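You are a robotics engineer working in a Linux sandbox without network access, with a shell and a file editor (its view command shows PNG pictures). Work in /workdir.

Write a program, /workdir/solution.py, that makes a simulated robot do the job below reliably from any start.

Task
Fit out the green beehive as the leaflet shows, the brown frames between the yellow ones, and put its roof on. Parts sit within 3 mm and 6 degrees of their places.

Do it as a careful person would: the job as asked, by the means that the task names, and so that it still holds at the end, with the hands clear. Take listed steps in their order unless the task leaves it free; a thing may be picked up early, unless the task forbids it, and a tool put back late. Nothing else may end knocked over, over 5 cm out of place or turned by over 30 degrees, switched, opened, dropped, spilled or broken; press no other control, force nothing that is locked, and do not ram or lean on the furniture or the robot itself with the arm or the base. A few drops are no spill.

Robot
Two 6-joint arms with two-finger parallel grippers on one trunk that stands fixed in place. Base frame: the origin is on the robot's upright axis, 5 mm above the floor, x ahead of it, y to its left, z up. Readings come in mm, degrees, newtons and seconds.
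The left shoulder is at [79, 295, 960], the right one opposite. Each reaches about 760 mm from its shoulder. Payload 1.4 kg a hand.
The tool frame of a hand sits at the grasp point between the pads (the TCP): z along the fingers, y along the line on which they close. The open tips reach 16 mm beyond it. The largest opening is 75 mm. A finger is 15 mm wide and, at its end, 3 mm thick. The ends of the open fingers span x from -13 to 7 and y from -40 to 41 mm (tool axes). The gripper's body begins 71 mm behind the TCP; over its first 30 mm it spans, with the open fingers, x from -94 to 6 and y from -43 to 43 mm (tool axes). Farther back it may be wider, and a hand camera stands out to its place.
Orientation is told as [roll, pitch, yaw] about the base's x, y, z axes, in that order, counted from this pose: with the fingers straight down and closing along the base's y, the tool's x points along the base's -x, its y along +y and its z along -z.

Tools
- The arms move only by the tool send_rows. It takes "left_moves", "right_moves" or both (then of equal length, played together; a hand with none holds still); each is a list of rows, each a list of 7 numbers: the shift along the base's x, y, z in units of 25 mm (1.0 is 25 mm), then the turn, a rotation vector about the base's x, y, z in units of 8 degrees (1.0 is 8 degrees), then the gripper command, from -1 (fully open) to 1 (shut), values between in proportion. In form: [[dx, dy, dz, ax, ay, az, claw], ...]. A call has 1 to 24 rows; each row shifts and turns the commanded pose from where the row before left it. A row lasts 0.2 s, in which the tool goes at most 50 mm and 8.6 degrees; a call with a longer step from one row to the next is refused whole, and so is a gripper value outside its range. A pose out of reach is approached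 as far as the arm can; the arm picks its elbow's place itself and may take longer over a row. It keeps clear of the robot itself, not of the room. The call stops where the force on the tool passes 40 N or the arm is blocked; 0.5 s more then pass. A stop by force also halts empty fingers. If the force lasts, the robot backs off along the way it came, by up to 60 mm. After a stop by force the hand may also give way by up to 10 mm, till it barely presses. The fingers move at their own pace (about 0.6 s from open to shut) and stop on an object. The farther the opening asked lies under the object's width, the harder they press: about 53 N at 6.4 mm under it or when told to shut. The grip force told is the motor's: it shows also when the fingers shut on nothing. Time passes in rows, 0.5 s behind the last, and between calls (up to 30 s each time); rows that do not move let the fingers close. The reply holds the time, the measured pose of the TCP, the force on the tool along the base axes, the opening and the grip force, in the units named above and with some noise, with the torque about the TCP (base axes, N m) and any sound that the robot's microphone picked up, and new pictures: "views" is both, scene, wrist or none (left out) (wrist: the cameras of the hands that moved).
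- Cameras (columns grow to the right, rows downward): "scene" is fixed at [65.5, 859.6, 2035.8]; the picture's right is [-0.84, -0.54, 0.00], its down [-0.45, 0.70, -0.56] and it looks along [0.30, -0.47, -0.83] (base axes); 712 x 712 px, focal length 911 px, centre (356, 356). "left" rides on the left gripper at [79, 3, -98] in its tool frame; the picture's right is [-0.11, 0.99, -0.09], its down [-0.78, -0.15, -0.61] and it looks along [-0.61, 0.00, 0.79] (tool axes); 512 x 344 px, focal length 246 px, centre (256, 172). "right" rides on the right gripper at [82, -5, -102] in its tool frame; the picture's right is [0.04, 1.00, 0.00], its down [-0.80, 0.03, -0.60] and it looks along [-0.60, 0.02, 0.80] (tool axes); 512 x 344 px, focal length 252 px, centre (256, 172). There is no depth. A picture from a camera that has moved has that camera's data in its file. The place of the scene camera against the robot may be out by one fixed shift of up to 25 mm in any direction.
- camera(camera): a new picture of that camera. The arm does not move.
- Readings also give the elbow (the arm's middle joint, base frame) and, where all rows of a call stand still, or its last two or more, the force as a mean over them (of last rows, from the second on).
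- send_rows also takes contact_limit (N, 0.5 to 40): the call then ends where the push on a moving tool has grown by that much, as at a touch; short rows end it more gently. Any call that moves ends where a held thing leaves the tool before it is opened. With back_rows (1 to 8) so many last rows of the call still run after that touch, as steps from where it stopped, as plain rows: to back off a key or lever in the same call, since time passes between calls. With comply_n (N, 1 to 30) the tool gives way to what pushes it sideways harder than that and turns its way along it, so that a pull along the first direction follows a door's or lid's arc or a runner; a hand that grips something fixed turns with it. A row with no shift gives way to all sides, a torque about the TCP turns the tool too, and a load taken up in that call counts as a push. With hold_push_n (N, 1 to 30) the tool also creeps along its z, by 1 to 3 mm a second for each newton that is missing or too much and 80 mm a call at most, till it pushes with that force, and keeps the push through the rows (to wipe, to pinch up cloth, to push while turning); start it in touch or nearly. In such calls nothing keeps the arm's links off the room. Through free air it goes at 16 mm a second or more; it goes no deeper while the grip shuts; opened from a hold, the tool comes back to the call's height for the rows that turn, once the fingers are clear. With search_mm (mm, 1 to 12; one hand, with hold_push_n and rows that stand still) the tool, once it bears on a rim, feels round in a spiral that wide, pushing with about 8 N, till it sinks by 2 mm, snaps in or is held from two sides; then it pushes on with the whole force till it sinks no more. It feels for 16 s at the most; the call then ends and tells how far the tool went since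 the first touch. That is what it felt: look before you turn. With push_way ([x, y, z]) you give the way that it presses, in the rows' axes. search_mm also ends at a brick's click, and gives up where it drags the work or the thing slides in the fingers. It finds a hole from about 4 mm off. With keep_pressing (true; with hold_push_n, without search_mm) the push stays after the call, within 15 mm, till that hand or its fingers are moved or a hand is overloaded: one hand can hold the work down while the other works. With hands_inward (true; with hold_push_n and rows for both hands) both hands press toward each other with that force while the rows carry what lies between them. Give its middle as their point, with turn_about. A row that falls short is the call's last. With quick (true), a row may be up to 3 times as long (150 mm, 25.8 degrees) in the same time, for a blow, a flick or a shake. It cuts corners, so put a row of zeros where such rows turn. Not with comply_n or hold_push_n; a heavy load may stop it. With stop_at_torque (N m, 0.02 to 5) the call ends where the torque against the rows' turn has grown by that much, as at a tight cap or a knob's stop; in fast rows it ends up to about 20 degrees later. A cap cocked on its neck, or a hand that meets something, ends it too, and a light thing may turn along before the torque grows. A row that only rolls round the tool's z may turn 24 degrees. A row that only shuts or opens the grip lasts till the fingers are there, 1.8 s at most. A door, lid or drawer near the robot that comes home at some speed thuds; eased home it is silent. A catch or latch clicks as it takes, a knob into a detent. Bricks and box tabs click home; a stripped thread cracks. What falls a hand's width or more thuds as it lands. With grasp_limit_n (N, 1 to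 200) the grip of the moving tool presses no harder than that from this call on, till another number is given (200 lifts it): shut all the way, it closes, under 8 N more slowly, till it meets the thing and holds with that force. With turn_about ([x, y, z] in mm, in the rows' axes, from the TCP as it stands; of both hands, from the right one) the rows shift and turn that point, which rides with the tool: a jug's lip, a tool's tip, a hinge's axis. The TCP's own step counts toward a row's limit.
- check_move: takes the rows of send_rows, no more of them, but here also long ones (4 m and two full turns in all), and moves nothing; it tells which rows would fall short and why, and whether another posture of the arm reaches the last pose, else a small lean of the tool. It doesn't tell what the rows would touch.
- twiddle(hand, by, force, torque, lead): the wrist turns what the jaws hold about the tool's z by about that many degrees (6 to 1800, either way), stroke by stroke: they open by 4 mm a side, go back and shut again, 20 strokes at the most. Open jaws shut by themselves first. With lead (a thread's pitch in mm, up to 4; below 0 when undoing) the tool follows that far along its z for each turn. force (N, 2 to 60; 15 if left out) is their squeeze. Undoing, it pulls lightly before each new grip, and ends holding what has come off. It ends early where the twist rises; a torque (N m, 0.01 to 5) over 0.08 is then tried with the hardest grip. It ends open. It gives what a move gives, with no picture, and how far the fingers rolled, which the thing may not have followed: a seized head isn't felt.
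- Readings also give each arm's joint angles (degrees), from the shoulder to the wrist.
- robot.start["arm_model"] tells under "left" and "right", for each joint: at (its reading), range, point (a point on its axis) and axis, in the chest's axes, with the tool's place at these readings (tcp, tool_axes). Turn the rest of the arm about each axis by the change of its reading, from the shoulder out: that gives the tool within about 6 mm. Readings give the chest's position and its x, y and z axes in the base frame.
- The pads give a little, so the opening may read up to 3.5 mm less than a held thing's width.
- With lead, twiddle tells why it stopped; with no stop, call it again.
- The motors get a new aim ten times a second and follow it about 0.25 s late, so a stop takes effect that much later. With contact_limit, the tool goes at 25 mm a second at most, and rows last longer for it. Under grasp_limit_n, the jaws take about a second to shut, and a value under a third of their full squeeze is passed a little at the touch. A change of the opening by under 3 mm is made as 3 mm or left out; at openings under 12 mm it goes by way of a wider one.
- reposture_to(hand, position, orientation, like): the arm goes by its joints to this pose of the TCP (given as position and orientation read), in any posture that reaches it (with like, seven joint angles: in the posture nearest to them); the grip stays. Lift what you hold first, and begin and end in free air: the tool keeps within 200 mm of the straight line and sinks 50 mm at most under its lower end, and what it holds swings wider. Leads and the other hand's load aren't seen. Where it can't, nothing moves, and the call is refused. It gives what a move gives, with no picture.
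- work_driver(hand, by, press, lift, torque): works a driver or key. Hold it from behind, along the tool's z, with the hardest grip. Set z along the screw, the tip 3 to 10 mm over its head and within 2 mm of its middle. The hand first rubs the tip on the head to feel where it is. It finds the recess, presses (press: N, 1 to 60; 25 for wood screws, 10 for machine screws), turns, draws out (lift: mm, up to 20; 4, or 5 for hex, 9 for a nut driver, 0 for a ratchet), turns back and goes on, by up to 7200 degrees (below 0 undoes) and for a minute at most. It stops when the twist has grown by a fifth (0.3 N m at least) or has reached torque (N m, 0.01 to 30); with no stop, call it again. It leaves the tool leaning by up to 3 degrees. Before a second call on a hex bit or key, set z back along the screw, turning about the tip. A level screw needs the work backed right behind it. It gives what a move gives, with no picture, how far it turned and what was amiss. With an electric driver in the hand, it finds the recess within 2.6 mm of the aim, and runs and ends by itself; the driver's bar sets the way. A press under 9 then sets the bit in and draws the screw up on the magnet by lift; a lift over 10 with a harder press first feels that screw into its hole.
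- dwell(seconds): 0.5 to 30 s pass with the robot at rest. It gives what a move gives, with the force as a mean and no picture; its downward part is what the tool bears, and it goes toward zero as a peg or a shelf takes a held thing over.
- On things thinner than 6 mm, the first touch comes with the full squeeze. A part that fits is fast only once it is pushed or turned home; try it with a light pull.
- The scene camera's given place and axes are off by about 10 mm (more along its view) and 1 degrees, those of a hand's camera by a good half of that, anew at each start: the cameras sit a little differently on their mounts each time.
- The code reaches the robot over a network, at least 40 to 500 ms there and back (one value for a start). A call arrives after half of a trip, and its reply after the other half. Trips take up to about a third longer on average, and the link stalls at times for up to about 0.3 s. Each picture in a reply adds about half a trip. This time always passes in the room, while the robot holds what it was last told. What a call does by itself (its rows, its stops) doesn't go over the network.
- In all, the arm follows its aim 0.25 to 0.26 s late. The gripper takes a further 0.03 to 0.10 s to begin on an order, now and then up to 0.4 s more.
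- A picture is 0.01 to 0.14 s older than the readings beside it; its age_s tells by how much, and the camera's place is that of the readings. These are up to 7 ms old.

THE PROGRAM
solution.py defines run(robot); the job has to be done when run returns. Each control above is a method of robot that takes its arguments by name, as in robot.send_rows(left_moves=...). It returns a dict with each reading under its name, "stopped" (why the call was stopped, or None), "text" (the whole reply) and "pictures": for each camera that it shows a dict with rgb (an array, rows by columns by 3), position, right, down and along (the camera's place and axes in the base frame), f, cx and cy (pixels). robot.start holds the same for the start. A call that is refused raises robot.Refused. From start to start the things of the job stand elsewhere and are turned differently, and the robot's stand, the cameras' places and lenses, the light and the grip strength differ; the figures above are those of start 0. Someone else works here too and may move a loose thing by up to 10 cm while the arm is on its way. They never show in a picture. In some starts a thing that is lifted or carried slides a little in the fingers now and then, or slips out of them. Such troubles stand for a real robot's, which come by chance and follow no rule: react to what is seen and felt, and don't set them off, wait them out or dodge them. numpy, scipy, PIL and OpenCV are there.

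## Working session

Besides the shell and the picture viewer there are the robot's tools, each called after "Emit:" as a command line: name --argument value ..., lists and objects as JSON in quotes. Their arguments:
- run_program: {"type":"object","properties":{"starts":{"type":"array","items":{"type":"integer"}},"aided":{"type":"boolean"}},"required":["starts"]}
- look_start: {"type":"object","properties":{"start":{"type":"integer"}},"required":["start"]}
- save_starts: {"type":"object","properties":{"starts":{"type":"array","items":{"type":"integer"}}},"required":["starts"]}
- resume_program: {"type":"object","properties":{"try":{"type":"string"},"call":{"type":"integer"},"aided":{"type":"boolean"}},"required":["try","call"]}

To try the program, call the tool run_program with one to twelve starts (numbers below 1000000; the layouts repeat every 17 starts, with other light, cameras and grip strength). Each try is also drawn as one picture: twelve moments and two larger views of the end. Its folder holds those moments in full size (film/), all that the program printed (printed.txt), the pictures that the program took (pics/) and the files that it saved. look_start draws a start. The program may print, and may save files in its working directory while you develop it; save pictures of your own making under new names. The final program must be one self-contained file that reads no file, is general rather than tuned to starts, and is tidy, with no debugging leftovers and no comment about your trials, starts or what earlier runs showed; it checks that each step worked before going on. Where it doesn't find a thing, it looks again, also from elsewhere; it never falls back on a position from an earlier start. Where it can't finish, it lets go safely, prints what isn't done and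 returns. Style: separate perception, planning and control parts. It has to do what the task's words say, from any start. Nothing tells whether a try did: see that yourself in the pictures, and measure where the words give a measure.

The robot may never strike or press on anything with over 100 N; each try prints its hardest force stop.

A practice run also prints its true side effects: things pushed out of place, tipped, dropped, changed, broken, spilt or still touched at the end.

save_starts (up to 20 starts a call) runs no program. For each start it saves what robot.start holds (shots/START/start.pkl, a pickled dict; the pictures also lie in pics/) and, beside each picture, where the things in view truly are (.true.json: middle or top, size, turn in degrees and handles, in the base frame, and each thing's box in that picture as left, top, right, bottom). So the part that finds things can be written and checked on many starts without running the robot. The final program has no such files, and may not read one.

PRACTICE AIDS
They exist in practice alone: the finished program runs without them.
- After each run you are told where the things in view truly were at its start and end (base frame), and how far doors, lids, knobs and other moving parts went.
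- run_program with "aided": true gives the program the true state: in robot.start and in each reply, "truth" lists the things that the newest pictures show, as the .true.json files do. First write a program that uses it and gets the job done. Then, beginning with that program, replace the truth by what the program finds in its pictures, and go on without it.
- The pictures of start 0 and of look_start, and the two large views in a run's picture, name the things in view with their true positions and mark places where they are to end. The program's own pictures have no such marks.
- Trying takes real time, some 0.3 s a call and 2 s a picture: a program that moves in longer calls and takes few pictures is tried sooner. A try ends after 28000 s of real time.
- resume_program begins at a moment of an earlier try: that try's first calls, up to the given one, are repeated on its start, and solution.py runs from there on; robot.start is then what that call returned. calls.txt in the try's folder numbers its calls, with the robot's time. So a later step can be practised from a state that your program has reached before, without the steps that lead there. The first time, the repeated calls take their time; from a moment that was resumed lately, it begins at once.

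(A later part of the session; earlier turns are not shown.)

```bash
cd /workdir; ls; ls src bak; wc -l src/*.py; cat env.sh; cat build.py
```

```text
bak
build.py
dev
env.sh
pics
runs
shots
solution.py
src
start0
tmp
bak:
src_v1
src_v2
src_v3
src_v4
src_v5
src_v6
src_v7
src_v7a
src_v8

src:
a_geometry.py
b_shapes.py
c_belief.py
d_vision.py
e_planning.py
g_control.py
h_job.py
   205 src/a_geometry.py
   222 src/b_shapes.py
   342 src/c_belief.py
   786 src/d_vision.py
   658 src/e_planning.py
   405 src/g_control.py
   398 src/h_job.py
  3016 total
export OMP_NUM_THREADS=1 OPENBLAS_NUM_THREADS=1
import sys,glob
s=''.join(open(f).read() for f in sorted(glob.glob('/workdir/src/*.py')))
open('/workdir/dev/sol.py','w').write(s)
if len(sys.argv)>1:
    for f in sys.argv[1:]:
        if f!='final': s+='\n\n'+open('/workdir/dev/'+f+'.py').read()
    open('/workdir/solution.py','w').write(s)
```

```bash
cd /workdir; cat src/h_job.py
```

```text
# ======================================================================================================
# The job
# ======================================================================================================

# Postures of the left arm; those of the right arm are their mirror images.
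REST = np.array([45, 0, 100, 78, 0, 0]) * DEG
SURVEY = np.array([(38, 10, 90, 78, 0, 10), (8, 10, 90, 78, 0, -6), (-24, 10, 90, 84, 0, 0), (-42, 26, 66, 80, 6, 0),
                   (-14, 38, 52, 70, -8, -8), (-12, 38, 50, 80, -10, 70), (14, 38, 52, 70, 8, 8),
                   (24, 38, 50, 80, 12, -70), (-14, 38, 50, 80, 12, -60)]) * DEG


def mirrored(joints, arm):
    side = SIDES[arm.hand]
    return joints * (side, 1, 1, 1, side, side)


def trace(*args):
    pass


class Job:
    """Goes through the leaflet's steps."""

    ATTEMPTS = 8

    def __init__(self, robot):
        self.world = world = World()
        self.hands = {arm: Hand(robot, world, arm) for arm in world.arms.values()}
        self.eyes, self.planner = Eyes(robot, world), Planner(world)
        self.seated, self.attempts = {}, dict.fromkeys(SEATS, 0)
        self.obscure = set()  # things that the cameras make out neither well where they should be, nor elsewhere

    def run(self):
        self.survey()
        self.planner.first_poses = {thing: thing.pose for thing in self.world.known() if thing.parent is None}
        order = self.planner.order()
        while seats := [seat for seat in order if seat not in self.seated]:
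            if self.attempts[seats[0]] == self.ATTEMPTS:
                print('Not done:', ', '.join(seat.part for seat in seats))
                break
            self.attempt(seats[0])
        self.clear_hands()

    def attempt(self, seat):
        self.attempts[seat] += 1
        try:
            self.take_stock(seat)
            self.fit(seat)
        except Setback as setback:
            print(f'Setback: {setback}.')
            trace('SETBACK', setback)
        for arm, hand in self.hands.items():
            part = self.world.held_by(arm)
            if part and hand.gap < 1.2:
                hand.servo.bear(0)
                self.world.let_fall(part)
                part.misses += 1
        with suppress(Setback):
            if next((each.covers for each in SEATS if each not in self.seated), True):
                self.inspect()
            self.review()

    def clear_hands(self):
        for arm in sorted(self.hands, key=lambda arm: not self.world.held_by(arm)) * 3:
            with suppress(Setback):
                self.free_hand(arm)
        for arm in list(self.hands) * 2:
            with suppress(Setback):
                self.park(arm)

    # ---- looking

    def survey(self):
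        inventory, pictures = Inventory(self.eyes), []
        for arm, hand in self.hands.items():
            with suppress(Setback):
                hand.swing([mirrored(REST, arm)])
        for round_number, least_share in enumerate((FAIR, 0.58, 0.53)):
            shots = [shot for hand in self.hands.values() for shot in self.tour(hand, again=round_number > 0)]
            pictures += [self.eyes.develop(shot) for shot in shots + [self.eyes.shoot('scene')]]
            inventory.complete(pictures, least_share)
            trace('survey', list(inventory.missing()))
            if not any(inventory.missing()):
                return

    def tour(self, hand, again):
        """Pictures from high above the table. The first ones, with open fingers, tell how the camera sits."""
        arm, shots = hand.arm, []
        changes = again * self.planner.random.uniform(-1, 1, SURVEY.shape) * (12, 0, 0, 6, 8, 35) * DEG
        for joints in mirrored(SURVEY + changes, arm):
            with suppress(Setback):
                hand.swing([joints])
                shots.append(self.eyes.shoot(arm.hand))
                if len(shots) == 4 and not again:
                    arm.camera_mount = find_camera_mount(shots, arm.camera_mount)
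                    hand.set_gap(4)
        with suppress(Setback):
            hand.swing([mirrored(REST, arm)])
        return shots

    def candidates(self, seat):
        parts = [part for part in self.world.named(seat.part) if part not in self.seated.values()]
        return [part for part in parts if part.parent in self.hands] or parts

    def is_amiss(self, thing, times=1):
        return thing.misses >= times and thing not in self.obscure

    def take_stock(self, seat):
        """Finds out what has become of the things that a step needs."""
        for arm in self.hands:
            if self.world.held_by(arm) not in self.candidates(seat):
                self.free_hand(arm)
        for part in [self.world[seat.host]] + self.candidates(seat):
            if not part.known:
                raise Setback(f'the {part.name} was not found')
            for thing in reversed(part.stack):
                if self.is_amiss(thing) and not self.seek(thing):
                    if thing is part and thing.parent not in self.hands and thing not in self.seated.values():
                        raise Setback(f'the {thing.name} is lost')
                    self.obscure.add(thing)

    def inspect(self):
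        """Looks the hive over from several sides, before a part covers those in it and at the end."""
        spot = carry(self.world['hive'].pose, np.array([[0, FRONT / 2, RIM]]))[0]
        for part in self.eyes.doubtful(self.seated.values(), self.views(self.arms_for(spot)[0], spot)):
            part.misses = 2

    def review(self):
        """Looks closely at the fitted parts that seem out of place. Those that are have to be fitted again."""
        if any(part and not HANDLING[part.name].stands for part in map(self.world.held_by, self.hands)):
            return
        for seat, part in list(self.seated.items()):
            if self.is_amiss(part, 2) or not seat.holds(part, self.world):
                if not self.seek(part):
                    print(f'The {part.name} cannot be made out in its place, nor elsewhere.')
                    self.obscure.add(part)
                trace('seated', part, seat, self.world)
                if not seat.holds(part, self.world):
                    print(f'Setback: the {part.name} does not sit right.')
                    trace('SETBACK', f'the {part.name} does not sit right')
                    del self.seated[seat]

    def arms_for(self, spot):
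        return sorted(self.hands, key=lambda arm: (bool(self.world.held_by(arm)), length(spot - arm.foot.pose[:3, 3])))

    def views(self, arm, spot, alone=True):
        pictures = []
        if alone:
            self.park(self.world.other(arm))
        for joints in self.planner.viewpoints(arm, spot):
            with suppress(Setback):
                self.travel(arm, joints)
                pictures.append(self.eyes.picture(arm.hand))
        return pictures

    def seek(self, thing):
        """Looks from several sides for a thing that may not be where it was. Returns whether it was found."""
        seat = next((seat for seat, part in self.seated.items() if part is thing), None)
        held, pictures, place = thing.parent in self.hands, [], thing.middle
        for arm in [arm for arm in self.arms_for(place) if arm is not thing.parent]:
            pictures += self.views(arm, place, alone=not held)
            support = self.eyes.examine(thing, pictures, seat)
            found = not support.under(FAIR) if seat else \
                support.share > FAIR and (held or self.world.could_rest(thing, thing.pose))
            found = found or not held and self.eyes.search(thing, pictures, 60 * len(pictures) + 20)
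            trace('sought', thing.name, f'{support.share:.2f}/{support.expected:.0f}', found, thing.middle.round())
            if found:
                thing.misses = 0
                return True
        if seat and support.share > POOR:
            self.obscure.add(thing)
            return True
        return not held and support.share < POOR and self.scour(thing, place, pictures)

    def scour(self, thing, place, pictures):
        """Looks all round a place for a thing that may have rolled behind something."""
        for spot in place + 170 * turned(2, np.arange(0, 360, 60) * DEG)[:, :3, 0]:
            pictures = pictures + self.views(self.arms_for(spot)[0], spot)
            if self.eyes.search_round(thing, pictures, spot, 150):
                trace('sought', thing.name, 'scoured', True, thing.middle.round())
                return True
        return False

    def confirm(self, arms, *things):
        """Looks with the arms' cameras and makes sure that the things are about where they were."""
        places = {each: each.middle for thing in things for each in thing.stack}
        self.eyes.look(arms, list(places))
        for thing in things:
            if self.is_amiss(thing) or length(thing.middle - places[thing]) > 20:
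                raise Setback(f'the {thing.name} is not where it was')

    # ---- moving

    def way(self, arm, joints):
        load = self.world.held_by(arm)
        room = Room(self.world, arm, arm.posture.gap, load and (load, load.local_pose), in_transit=True)
        for margin in (24, 15, 8) * bool(np.isfinite(joints).all()):
            corners = PathFinder(room, arm.posture.joints, joints, self.planner.random, margin).find()
            if corners:
                return corners
        raise Setback(f'no free way for the {arm.hand} arm')

    def travel(self, arm, joints):
        self.hands[arm].swing(self.way(arm, joints)[1:])

    def approach(self, arm, tool):
        """Travels to a tool pose, with a stop short of it to see whether the table is still as it was."""
        goal = arm.joints_for(tool)
        self.eyes.check_table()
        corners = short_of_end(self.way(arm, goal), 110)
        if len(corners) > 1:
            places = {thing: thing.middle for thing in self.world.known() if thing.parent is None}
            self.hands[arm].swing(corners[1:])
            self.eyes.look([arm])
            self.eyes.check_table()
            for thing, place in places.items():
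                if length(thing.middle - place) > 20:
                    raise Setback(f'the {thing.name} has been moved')
        self.travel(arm, goal)

    def park(self, arm):
        if length(arm.posture.joints - mirrored(REST, arm)) > 5 * DEG:
            self.travel(arm, mirrored(REST, arm))

    # ---- handling

    def fit(self, seat):
        parts = self.candidates(seat)
        self.keep_hive_in_reach()
        for _ in range(5):
            move = self.planner.next_move(parts, seat) or self.making_room(parts[0], seat)
            if move is None:
                break
            self.carry_out(move)
            if move.seat:
                return
            parts = [move.part] if move.part in parts else parts
        raise Setback(f'no way to bring the {seat.part} to its place')

    def keep_hive_in_reach(self):
        """Of all parts the roof needs the most reach, and the hive can be hauled only while it is open."""
        hive, roof = self.world['hive'], self.world['roof']
        rating = partial(self.planner.placing_cost, roof, SEATS[-1])
        if roof.known and not any(map(self.world.held_by, self.hands)) and rating() > 4:
            move = self.planner.haul([hive], rating)
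            if move:
                self.carry_out(move)

    def making_room(self, part, seat):
        """A Move that hauls something nearer or out of the way, or None."""
        if part.parent in self.hands:
            return self.planner.put_away(part) if HANDLING[part.name].stands else None
        rating, spot = max((partial(self.planner.picking_cost, part), part.middle),
                           (partial(self.planner.placing_cost, part, seat), seat.pose(self.world)[:3, 3]),
                           key=lambda pair: pair[0]())
        things = sorted((thing for thing in self.world.known() if thing.parent is None),
                        key=lambda thing: length(thing.middle - spot) - thing.shape.radius)
        return self.planner.haul(things[:3], rating)

    def carry_out(self, move):
        part, arm = move.part, move.grip.arm
        trace('move', move)
        try:
            self.park(self.world.other(arm))
            if move.hauled:
                return self.haul(part, move)
            if part.parent is not arm:
                self.pick(part, move)
            deliver = self.insert if move.seat else self.hand_over if move.taker else self.set_down
            return deliver(part, move)
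        except Setback:
            self.planner.failures.append(move)
            raise

    def free_hand(self, arm):
        part = self.world.held_by(arm)
        if part:
            self.carry_out(self.planner.put_away(part))

    def take_hold(self, part, grip, rising):
        arm, hand = grip.arm, self.hands[grip.arm]
        gap = self.planner.opening(grip, part)
        pads = PAD_MIDDLE + grid((-8, 8), (-grip.width / 2, grip.width / 2), [0])
        hand.set_gap(gap)
        self.approach(arm, backed_off(part.pose @ grip.tool, 45 if rising else 70, rising))
        self.confirm([arm], part)
        for distance, slack in ((22, (3, 0.2 * (gap - grip.width), 5)), (0, (1.3, 0.8, 1.5))):
            hand.glide(backed_off(part.pose @ grip.tool, distance, rising))
            self.confirm([arm], part)
            tool = backed_off(part.pose @ grip.tool, distance, rising)
            hand.settle(tool, pads, tool[:3, :3].T / np.c_[slack].T)
        trace('before grasp', part, grip)
        hand.set_gap(0)
        if abs(hand.gap - grip.width + 1) > 4 or hand.gap < 1.2:
            hand.set_gap(gap)
            hand.glide(backed_off(arm.pose, 45, rising))
            raise Setback(f'the {part.name} is not between the fingers')
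        # The pads bring the part to their middle and turn it parallel to themselves.
        slid = twist_of(inverse(arm.pose) @ part.pose @ grip.tool) * (1, 0, 1, 0, 1, 0)
        part.put(arm.pose @ moved(slid) @ inverse(grip.tool), (1, 0.5, 1, 1, 1.5, 1), arm, arm.pose)
        hand.servo.bear(HANDLING[part.name].weight, carry(part.local_pose, part.shape.core[None])[0])

    def let_go(self, arm, part, host, rising=1, push=0.0):
        hand = self.hands[arm]
        gap = self.planner.opening(Grip(arm, inverse(part.pose) @ arm.pose, hand.gap), part)
        hand.release(gap, push)
        if part.parent is arm:
            part.put(part.pose, (1, 1, 1.5, 1, 1, 1), host, placed(part.middle))
        hand.glide(backed_off(arm.pose, 45 if rising else 70, rising))

    def pick(self, part, move):
        """Takes hold of a part and lifts it, unless it only needs pushing home."""
        arm, lift, hosts = move.grip.arm, self.planner.lift(part), part.stack[1:]
        self.take_hold(part, move.grip, 1)
        if not (move.seat and move.seat.has_taken(part, self.world)):
            pull_out(self.hands[arm], part, lift, Z if 'slide' in part.name else None)
        for thing in hosts + [part]:
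            thing.stir(1.5)
        self.confirm([arm], part)
        trace('lifted', part, move.grip)

    def haul(self, thing, move):
        arm = move.grip.arm
        self.take_hold(thing, move.grip, 1)
        del self.planner.first_poses[thing]
        try:
            self.hands[arm].tug(move.pose @ inverse(thing.local_pose))
        finally:
            self.let_go(arm, thing, None)
            thing.put(moved(twist_of(thing.pose) * (1, 1, 0, 0, 0, 1)), (4, 4, 0, 0, 0, 3))
        self.confirm([arm], thing)
        trace('hauled', (twist_of(inverse(move.pose) @ thing.pose) / np.repeat((1, DEG), 3)).round(1))

    def bring(self, part, pose):
        self.approach(part.parent, pose @ inverse(part.local_pose))
        part.stir(1)

    def post_lookout(self, move):
        """Brings the idle arm's camera to where it can watch. Returns that arm in a list, or an empty list."""
        idle, joints = self.world.other(move.grip.arm), self.planner.lookout(move)
        trace('lookout', joints is not None and (joints / DEG).round())
        if joints is not None:
            with suppress(Setback):
                self.hands[idle].set_gap(4)
                self.travel(idle, joints)
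                return [idle]
        return []

    def insert(self, part, move):
        world, arm, seat, host = self.world, part.parent, move.seat, self.world[move.seat.host]
        if not seat.has_taken(part, world):
            self.bring(part, placed(seat.exit(world)) @ move.pose)
            self.eyes.look([arm], [part] + host.stack)
        watchers = [arm] + self.post_lookout(move)

        def watch():
            part.stir(0.3)
            for thing in host.stack:
                thing.stir(0.2 if thing.parent else 0.6)
            self.confirm(watchers, part, host.stack[-1])

        insertion = Insertion(self.hands[arm], part, seat, watch)
        watch()
        try:
            insertion.run()
        except Setback:
            # Pulling a tight part out again would lift its host.
            if not (seat.tight and seat.has_taken(part, world)):
                insertion.withdraw()
                raise
        self.let_go(arm, part, host, push=2.5 if seat.tight else 1.2 * seat.way_out[2])
        host.stack[-1].stir(0.6)
        part.misses = 2 * self.eyes.examine(part, [self.eyes.picture(each.hand) for each in watchers], seat).under(FAIR)
        trace('seated', part, seat, world)
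        self.seated[seat] = part

    def set_down(self, part, move):
        arm = part.parent
        self.bring(part, placed(Planner.SET_DOWN) @ move.pose)
        self.eyes.look([arm], [part])
        self.hands[arm].glide(placed(-2.5 * Z) @ move.pose @ inverse(part.local_pose), free=False)
        self.let_go(arm, part, None)
        self.confirm([arm], part)

    def hand_over(self, part, move):
        giver = part.parent
        self.bring(part, move.pose)
        self.confirm([giver], part)
        self.take_hold(part, move.taker, 0)
        self.let_go(giver, part, None, 0)
        part.stir(1.5)
        self.confirm([move.taker.arm], part)


def run(robot):
    Job(robot).run()
```

```bash
cd /workdir; cat src/g_control.py
```

```text
# ======================================================================================================
# Control
# ======================================================================================================

ROW_UNITS = np.array([25.0] * 3 + [8 * DEG] * 3)
MOST_ROWS = 24


class Setback(Exception):
    """Something did not go as planned, so the step has to be looked at anew."""


class Servo:
    """Learns where the soft, rubbing joints of an arm come to rest against their command."""

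    STIFFNESS = np.array([80, 80, 80, 10, 10, 10])  # N m for a radian
    FRICTION = np.array([0.35, 0.19, 0.19, 0.086, 0.089, 0.074])  # N m
    LOAD_FRICTION = np.array([0.1, 0.1, 0.1, 0.03, 0.03, 0.03])
    JERK = np.array([0.06, 0.1, 0.09, 0.16, 0.12, 0.12]) * DEG
    AIMING_ERROR = 0.7
    DRIFT = np.diag([1, 1, 1, 0.15 * DEG, 0.15 * DEG, 0.15 * DEG]) ** 2

    def __init__(self):
        self.belief = Belief()
        self.friction = self.belief.add(np.full(6, 0.08), 1)
        self.sag = self.belief.add(np.full(6, 0.06 * DEG), np.array([0, 0.13, 0.1, 0, 0, 0]) * DEG)
        self.drift = self.belief.add(np.zeros(6))
        self.weight = self.belief.add([0])
        self.load_middle = np.zeros(3)

    def bear(self, weight, middle=(0, 0, 0)):
        self.belief.fade(self.weight, 0, (0.25 * weight) ** 2)
        self.belief.mean[self.weight], self.load_middle = weight, np.asarray(middle, float)

    def let_drift(self, amount):
        """The robot's aim wanders off the sum of the rows, here by about so many mm."""
        self.belief.fade(self.drift, 1, self.DRIFT * amount ** 2)

    @staticmethod
    def _turns_for_tool(frames):
        """In columns: the turns of the joints that shift the tool along each axis, and turn it about each."""
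        return np.linalg.pinv(joint_twists(placed(-frames[6, :3, 3]) @ frames).T)

    @classmethod
    def scatter(cls, joints):
        """In columns: the chance errors with which a move ends, as turns of the joints."""
        return np.c_[np.diag(cls.JERK), cls.AIMING_ERROR * cls._turns_for_tool(link_frames(joints))[:, :3]]

    def _slopes(self, joints, ways):
        frames = link_frames(joints)
        levers = joint_twists(frames) @ np.r_[-Z, np.cross(Z, carry(frames[6], self.load_middle[None])[0])] / 1e3
        loads = np.abs(gravity_torques(frames) + levers * self.belief.mean[self.weight])
        lags = ways * (self.FRICTION + self.LOAD_FRICTION * loads) / self.STIFFNESS
        return np.c_[-np.diag(lags), np.eye(6), self._turns_for_tool(frames), levers / self.STIFFNESS]

    def aim(self, joints, ways, push):
        """The command that brings the joints, turning in these ways, to these angles and pushes the load down."""
        slopes = self._slopes(joints, ways)
        return joints - slopes @ self.belief.mean + slopes[:, self.weight] @ [push]

    def learn(self, joints, aim, ways):
        """Takes in where the joints that have turned in these ways through free air have come to rest."""
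        belief, went = self.belief, ways != 0
        slopes, scatter = self._slopes(joints, ways)[went], self.scatter(joints)[went]
        misses, noise = (joints - aim)[went] - slopes @ belief.mean, scatter @ scatter.T
        surprise = misses @ np.linalg.solve(slopes @ belief.cov @ slopes.T + noise, misses)
        belief.observe(slopes, misses, noise * max(1, (6 + surprise) / (6 + went.sum())))


def squares(matrices):
    return (matrices ** 2).sum((1, 2))


def eased(shares):
    return shares ** 2 * (3 - 2 * shares)


def paced(corners):
    """One set of joint angles for each row along a way, slow near its corners."""
    rows = []
    for first, last in zip(corners, corners[1:]):
        tools = link_frames(np.linspace(first, last, 9))[:, 6]
        steps = twist_of(inverse(tools[:-1]) @ tools[1:])
        count = 8 * max(length(steps[:, :3]).max() / 28, length(steps[:, 3:]).max() / (5 * DEG))
        shares = np.linspace(0, 1, 3 + int(max(count, np.abs(last - first).max() / (6 * DEG))))[1:, None]
        rows += list(first + (last - first) * eased(shares))
    return np.array(rows)


class Hand:
    """Moves one arm and its gripper, and keeps the world's postures up to date."""

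    ALLOWED_TURN = 1.2 * DEG

    def __init__(self, robot, world, arm):
        self.robot, self.world, self.arm, self.name = robot, world, arm, arm.hand
        self.servo = Servo()
        self.command, self.claw = read_tool(robot.start, self.name), -1.0
        arm.take_posture(Posture(read_joints(robot.start, self.name), FULL_GAP))
        arm.trust_reading()
        arm.camera_mount = inverse(placed(SHOULDERS[self.name]) @ self.command) \
            @ read_camera(robot.start['pictures'][self.name])

    @property
    def joints(self):
        return self.arm.posture.joints

    @property
    def gap(self):
        return self.arm.posture.gap

    def _read(self, reply):
        for name, arm in self.world.arms.items():
            joints = read_joints(reply, name)
            play = np.clip(arm.posture.play - (joints[0] - arm.posture.joints[0]) / arm.PLAY, -1, 1)
            strain = Servo.STIFFNESS * np.nan_to_num(joints - solve_joints(self.command)) * (not reply['stopped'])
            arm.take_posture(Posture(joints, reply[name + '_finger_gap'], play,
                                     strain if arm is self.arm else arm.posture.strain))

    def _rows(self, aims):
        poses = [self.command]
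        for pose in link_frames(np.clip(aims, JOINT_LOW - 4 * DEG * (np.arange(6) == 2), JOINT_HIGH))[:, 6]:
            step = twist_of(inverse(poses[-1]) @ pose) / ROW_UNITS
            poses += list(between(poses[-1], pose, 2 + int(max(length(step[:3]) / 1.9, length(step[3:]))))[1:])
        poses = np.array(poses)
        turns = Rotation.from_matrix(poses[1:, :3, :3] @ poses[:-1, :3, :3].swapaxes(1, 2)).as_rotvec()
        steps = np.c_[np.diff(poses[:, :3, 3], axis=0), turns] / ROW_UNITS
        return np.c_[steps, np.full(len(steps), self.claw)], poses[1:]

    def _send(self, aims):
        rows, poses = self._rows(np.vstack([aims, aims[-1]]))
        self.servo.let_drift(np.hypot(0.1, 0.004 * np.linalg.norm(rows[:, :3] * ROW_UNITS[:3])))
        for some in np.array_split(np.arange(len(rows)), -(-len(rows) // MOST_ROWS)):
            reply = self.robot.send_rows(**{self.name + '_moves': rows[some].tolist()})
            self.command = moved(twist_of(poses[some[-1]]))
            self._read(reply)
            if reply['stopped'] or any('out of reach' in key for key in reply):
                self._start_afresh(reply)
                raise Setback(f"the {self.name} arm was stopped: {reply['stopped'] or 'out of reach'}")

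    def _start_afresh(self, reply):
        """After a stop the robot's commanded pose is unknown, so it is set to where the tool is."""
        self.command = read_tool(reply, self.name)
        self.servo.let_drift(2)
        with suppress(self.robot.Refused):
            self._read(self.robot.reposture_to(hand=self.name, position=reply[self.name + '_position'],
                                               orientation=reply[self.name + '_orientation']))

    def follow(self, path, free=False, urge=0.0, pushes=0.0):
        """Goes through rows of joint angles, through `free` air or not.

        Each joint is led ahead by what its friction, give and play take; a sudden step needs less of that.
        """
        if not np.isfinite(path).all():
            raise Setback(f'the {self.name} arm does not reach')
        before, lead = self.joints, 1 if len(path) > 1 else 0.85
        aims, ways, marks, last_turns = [], np.zeros(6), before, before
        for joints, push in zip(path, np.broadcast_to(pushes, len(path))):
            going = np.abs(joints - marks) > 0.7 * Servo.JERK
            last_turns = np.where(going & ((joints - marks) * ways < 0), marks, last_turns)
            ways, marks = np.where(going, np.sign(joints - marks), ways), np.where(going, joints, marks)
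            aim = self.servo.aim(joints, lead * ways, push)
            aim += self.arm.GIVE * (self.arm.posture.strain - Servo.STIFFNESS * (joints - aim))
            aim[0] += abs(ways[0]) * (ways[0] + self.arm.posture.play) * self.arm.PLAY
            aims.append(aim + ways * urge)
        self._send(np.array(aims))
        if free:
            went = self.joints - last_turns
            sure = np.abs(went) > np.where(last_turns == before, 0.5 * Servo.JERK, 0.8 * DEG)
            self.servo.learn(self.joints, aims[-1], lead * np.where(sure, np.sign(went), ways * (last_turns == before)))

    def swing(self, corners):
        """Goes through free air by way of some postures."""
        self.follow(paced([self.joints, *corners]), free=True)

    def glide(self, tool, free=True):
        """Goes straight to a tool pose."""
        step = twist_of(inverse(self.arm.pose) @ tool)
        count = 4 + int(max(length(step[:3]) / 9, length(step[3:]) / (3 * DEG)))
        self.follow(self.arm.joints_for(self.arm.pose @ moved(step * eased(np.linspace(0, 1, count)[1:, None]))), free)

    def wriggle(self, tool, sway, push=0.0):
        """Goes to a tool pose, swaying by a twist so that a held part does not wedge. A push swells and fades."""
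        shares = np.linspace(0, 1, MOST_ROWS)[1:]
        twists = np.outer(shares, twist_of(inverse(self.arm.pose) @ tool)) + np.outer(np.sin(8 * np.pi * shares), sway)
        self.follow(self.arm.joints_for(self.arm.pose @ moved(twists)),
                    pushes=np.interp(shares, (0, 0.5, 0.75, 0.95), (0, push, push, min(push, 2))))

    def tug(self, tool):
        """Goes to a tool pose against a drag, by leading the joints ever farther ahead."""
        goal = ahead = self.arm.joints_for(tool)
        for _ in range(4):
            self.follow(np.linspace(self.joints, ahead, 12)[1:])
            if length((self.arm.pose - tool)[:3, 3]) < 6:
                return
            ahead = ahead + 0.7 * (goal - self.joints)

    def settle(self, tool, points, gauge, nudges=5):
        """Nudges the tool till the points that ride on it are near enough to where `tool` has them.

        The rows of `gauge` turn a miss into shares of what is allowed. Joints move in jerks, so each
        nudge moves as few as will do.
        """
        choices, urge = grid(*[(0, 1)] * 6)[:, None], np.zeros(6)
        for _ in range(nudges):
            before, pose = self.joints, self.arm.pose
            spots, axes = carry(pose, points), joint_twists(self.arm.frames(before))[:, 3:]
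            misses = np.r_[((carry(tool, points) - spots) @ gauge.T).ravel(),
                           twist_of(tool @ inverse(pose))[3:] / self.ALLOWED_TURN][:, None]
            slopes = np.c_[(self.arm.velocities(spots) @ gauge.T).reshape(6, -1), axes / self.ALLOWED_TURN].T * choices
            normal = slopes.swapaxes(1, 2) @ slopes
            turns = np.linalg.solve(normal + 1e-4 * np.trace(normal[-1]) * np.eye(6), slopes.swapaxes(1, 2) @ misses)
            left = squares(slopes @ turns - misses) + 0.3 * squares(slopes @ Servo.scatter(before))
            if np.abs(misses).max() < 1 or left.min() > 0.85 * left[0]:
                return
            turn = turns[left.argmin(), :, 0]
            self.follow((before + np.sign(turn) * np.maximum(np.abs(turn), 0.8 * Servo.JERK))[None], True, urge)
            trace('nudge', self, before, turn, urge, np.abs(misses).max())
            stuck = np.abs(self.joints - before) < 0.3 * np.abs(turn)
            urge = np.where(stuck, urge + 0.6 * Servo.JERK, 0)

    def set_gap(self, gap, push=0.0):
        self.claw = float(np.clip(1 - 2 * gap / FULL_GAP, -1, 1))
        self.follow(np.tile(self.joints, (4, 1)), pushes=push)

    def release(self, gap, push):
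        """Stops straining against the held part, but for a light push that keeps it down, and opens."""
        self.servo.bear(0)
        self.follow(self.joints[None], pushes=push)
        self.set_gap(gap, push)


def sway_of(part, axis):
    """The twist of the tool that turns a held part a little about one of its own axes."""
    return adjoint(part.local_pose) @ np.r_[0, 0, 0, axis * min(2.5 * DEG, 2 / part.shape.radius)]


def pull_out(hand, part, way, sway_axis):
    tool = placed(way) @ hand.arm.pose
    if sway_axis is None:
        hand.glide(tool)
    else:
        hand.wriggle(tool, sway_of(part, sway_axis))


class Insertion:
    """Brings a held part straight into its seat. Before each gate it lines the part up without touching.

    Offsets are told from the seat, along the two axes across the way in and along the way out.
    """

    STROKE, STEP = 6.0, 32.0

    def __init__(self, hand, part, seat, watch):
        self.hand, self.part, self.seat, self.watch = hand, part, seat, watch
        self.own_axes = np.array([X, np.cross(seat.way_out, X), seat.way_out])
        self.random = np.random.default_rng()

    @property
    def goal(self):
        return self.seat.pose_for(self.part, self.hand.world)

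    @property
    def axes(self):
        return self.own_axes @ self.seat.pose(self.hand.world)[:3, :3].T

    def offsets(self, points):
        return (carry(self.part.pose, points) - carry(self.goal, points)) @ self.axes.T

    def tool(self, left, aside=(0, 0)):
        return placed(np.r_[aside, left] @ self.axes) @ self.goal @ inverse(self.part.local_pose)

    def section(self, gate):
        """The corners, on the part, of the section that enters the gate."""
        heights = self.part.corners @ self.own_axes[2]
        return self.part.corners[heights < heights.mean()] + gate.depth * self.part.scale * self.own_axes[2]

    def run(self):
        if not self.seat.has_taken(self.part, self.hand.world):
            for gate in self.seat.gates:
                self._enter(gate)
        self._go_home()
        if not self._is_home():
            raise Setback(f'the {self.part.name} does not go home')
        if self.seat.roomy:
            self._centre()

    def withdraw(self):
        way_out = self.seat.exit(self.hand.world)
        done = self.offsets(self.part.corners)[:, 2].min()
        pull_out(self.hand, self.part, unit(way_out) * max(length(way_out) - done, 0),
                 self.own_axes[1] if self.seat.guided else None)

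    def _look(self):
        """A part that seems askew is not turned straight here, where it would take its neighbours along."""
        self.watch()
        if not self.seat.tight and length(twist_of(inverse(self.goal) @ self.part.pose)[3:]) > 5 * DEG:
            raise Setback(f'the {self.part.name} hangs askew')

    def _is_home(self):
        left = self.offsets(self.part.corners)[:, 2]
        return left.mean() + left.min() < 2.6

    def _go_home(self):
        """The push grows as far as the seat bears it, unless it shoves the hive along.

        A tight part is only twisted meanwhile, since tipping would prise it out.
        """
        hive = self.hand.world['hive']
        place, sway = hive.middle, sway_of(self.part, self.own_axes[2 if self.seat.tight else 1])
        for force in [None] * (not self.seat.guided and not self.seat.tight) + list(self.seat.pushes):
            if self._is_home() or length(hive.middle - place) > 8:
                return
            if force is None:
                self._advance(-1.5)
            else:
                self.hand.wriggle(self.tool(-2.5), sway, force)
            self._look()
            trace(f'home {force}', self, self.part.corners)

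    def _centre(self):
        """Brings a part with much play to the middle of its seat."""
        corners = self.part.corners
        for _ in range(3):
            if length(self.offsets(corners).mean(0) / (1.5, 1.5, 3)) < 1:
                return
            self.hand.settle(self.tool(0.5), carry(self.part.local_pose, corners), self.axes / [[0.9], [0.9], [1.5]])
            self._look()
            trace('centred', self, corners)

    def _advance(self, left, aside=(0, 0)):
        start = self.offsets(self.part.corners)[:, 2].mean()
        for stop in np.linspace(start, left, 2 + int(max(start - left, 0) / self.STEP))[1:]:
            self.hand.glide(self.tool(stop, aside), free=stop > 0)
            if length(self.offsets(self.part.corners).mean(0) - (*aside, max(stop, 0))) > 9:
                trace('caught', self, self.part.corners)
                raise Setback(f'the {self.part.name} catches on something')

    def _enter(self, gate):
        """Each stroke that fails tells where the gate is less likely to be, and how strokes veer."""
        distance, section = gate.distance * self.part.scale, self.section(gate)
        hover, veers = 4 + 0.012 * length(np.ptp(section, axis=0)), [(0, 0)]
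        places = self.random.standard_t(2, (300, 2)).clip(-6, 6) * 0.5 * min(gate.play)
        places, odds = np.vstack([(0, 0), places, -places]) + (0, gate.porch), np.ones(601)

        def fitting(aims):
            return np.exp(-(((places - aims) / gate.play) ** 4).sum(-1))

        for _ in range(9):
            aim = places[(fitting(places[:, None]) @ odds - length(places - places[0])).argmax()] - np.mean(veers, 0)
            self._advance(distance + hover, aim)
            self._look()
            trace(f'hover {distance:.1f} aim {aim.round(1)}', self, section)
            stroke, aim = self._line_up(section, np.r_[aim, distance], hover, gate.play)
            trace(f'lined {aim.round(1)}', self, section)
            self._thrust(stroke, section, distance - 3)
            self._look()
            trace('stroke', self, section)
            landed = self.offsets(section)[:, :2].mean(0)
            astray = (np.abs(landed - places[0]) - gate.play).max()
            if self.seat.tight and astray < 0.9:  # it may be stuck in the very mouth of its hole
                self._go_home()
            offsets = self.offsets(section)
            if offsets[:, 2].max() < distance - 1.8 and astray < 2.5:
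                if gate.porch:
                    self.hand.glide(self.tool(offsets[:, 2].mean() - 1, (0, -2)), free=False)
                    trace('lowered', self, section)
                return
            veers.append(np.clip(landed - aim, -3, 3) / 2)
            odds *= 1 - 0.65 * fitting(aim + veers[-1])
        raise Setback(f'the {self.part.name} does not go in')

    def _thrust(self, stroke, section, enough):
        """Turns the joints by the stroke, and once more with some urge if friction has left them short."""
        goal = self.hand.joints + stroke
        for urge in (0, 3 * Servo.JERK):
            rest = (goal - self.hand.joints) * (stroke != 0)
            self.hand.follow(self.hand.joints + np.linspace(0, rest, 4)[1:], urge=urge)
            if self.offsets(section)[:, 2].max() < enough:
                return

    def _line_up(self, section, entry, hover, play):
        """Returns the turn of the joints that takes the section through the gate, and where it will enter."""
        turn, drift = self._plain_stroke(carry(self.part.pose, section))
        across = np.c_[np.eye(2), drift]
        gauge = np.vstack([across / (0.4 * np.c_[play].T + 0.1), Z / 2.5]) @ self.axes
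        self.hand.settle(self.tool(entry[2] + hover, entry[:2] - hover * drift),
                         carry(self.part.local_pose, section), gauge, 9)
        offset = self.offsets(section).mean(0) - entry * Z
        return turn * (offset[2] + self.STROKE), across @ offset

    def _plain_stroke(self, spots):
        """The turn of as few joints as will move the spots a mm inward, and how far they drift meanwhile."""
        choices = grid(*[(0, 1)] * 6)[1:, None]
        motions = self.hand.arm.velocities(spots) @ self.axes.T
        common = motions.mean(1)
        slopes = np.c_[common, 3 * (motions - common[:, None]).reshape(6, -1)].T * choices
        wanted = np.r_[-Z, np.zeros(spots.size)][:, None]
        turns = np.linalg.solve(slopes.swapaxes(1, 2) @ slopes + 250 * np.eye(6), slopes.swapaxes(1, 2) @ wanted)
        stray = slopes[:, :2] @ Servo.scatter(self.hand.joints)
        turn = turns[(12 * squares(slopes @ turns - wanted) + squares(stray) + 0.5 * squares(choices)).argmin(), :, 0]
        motion = turn @ common
        return turn / -motion[2], motion[:2] / -motion[2]
```

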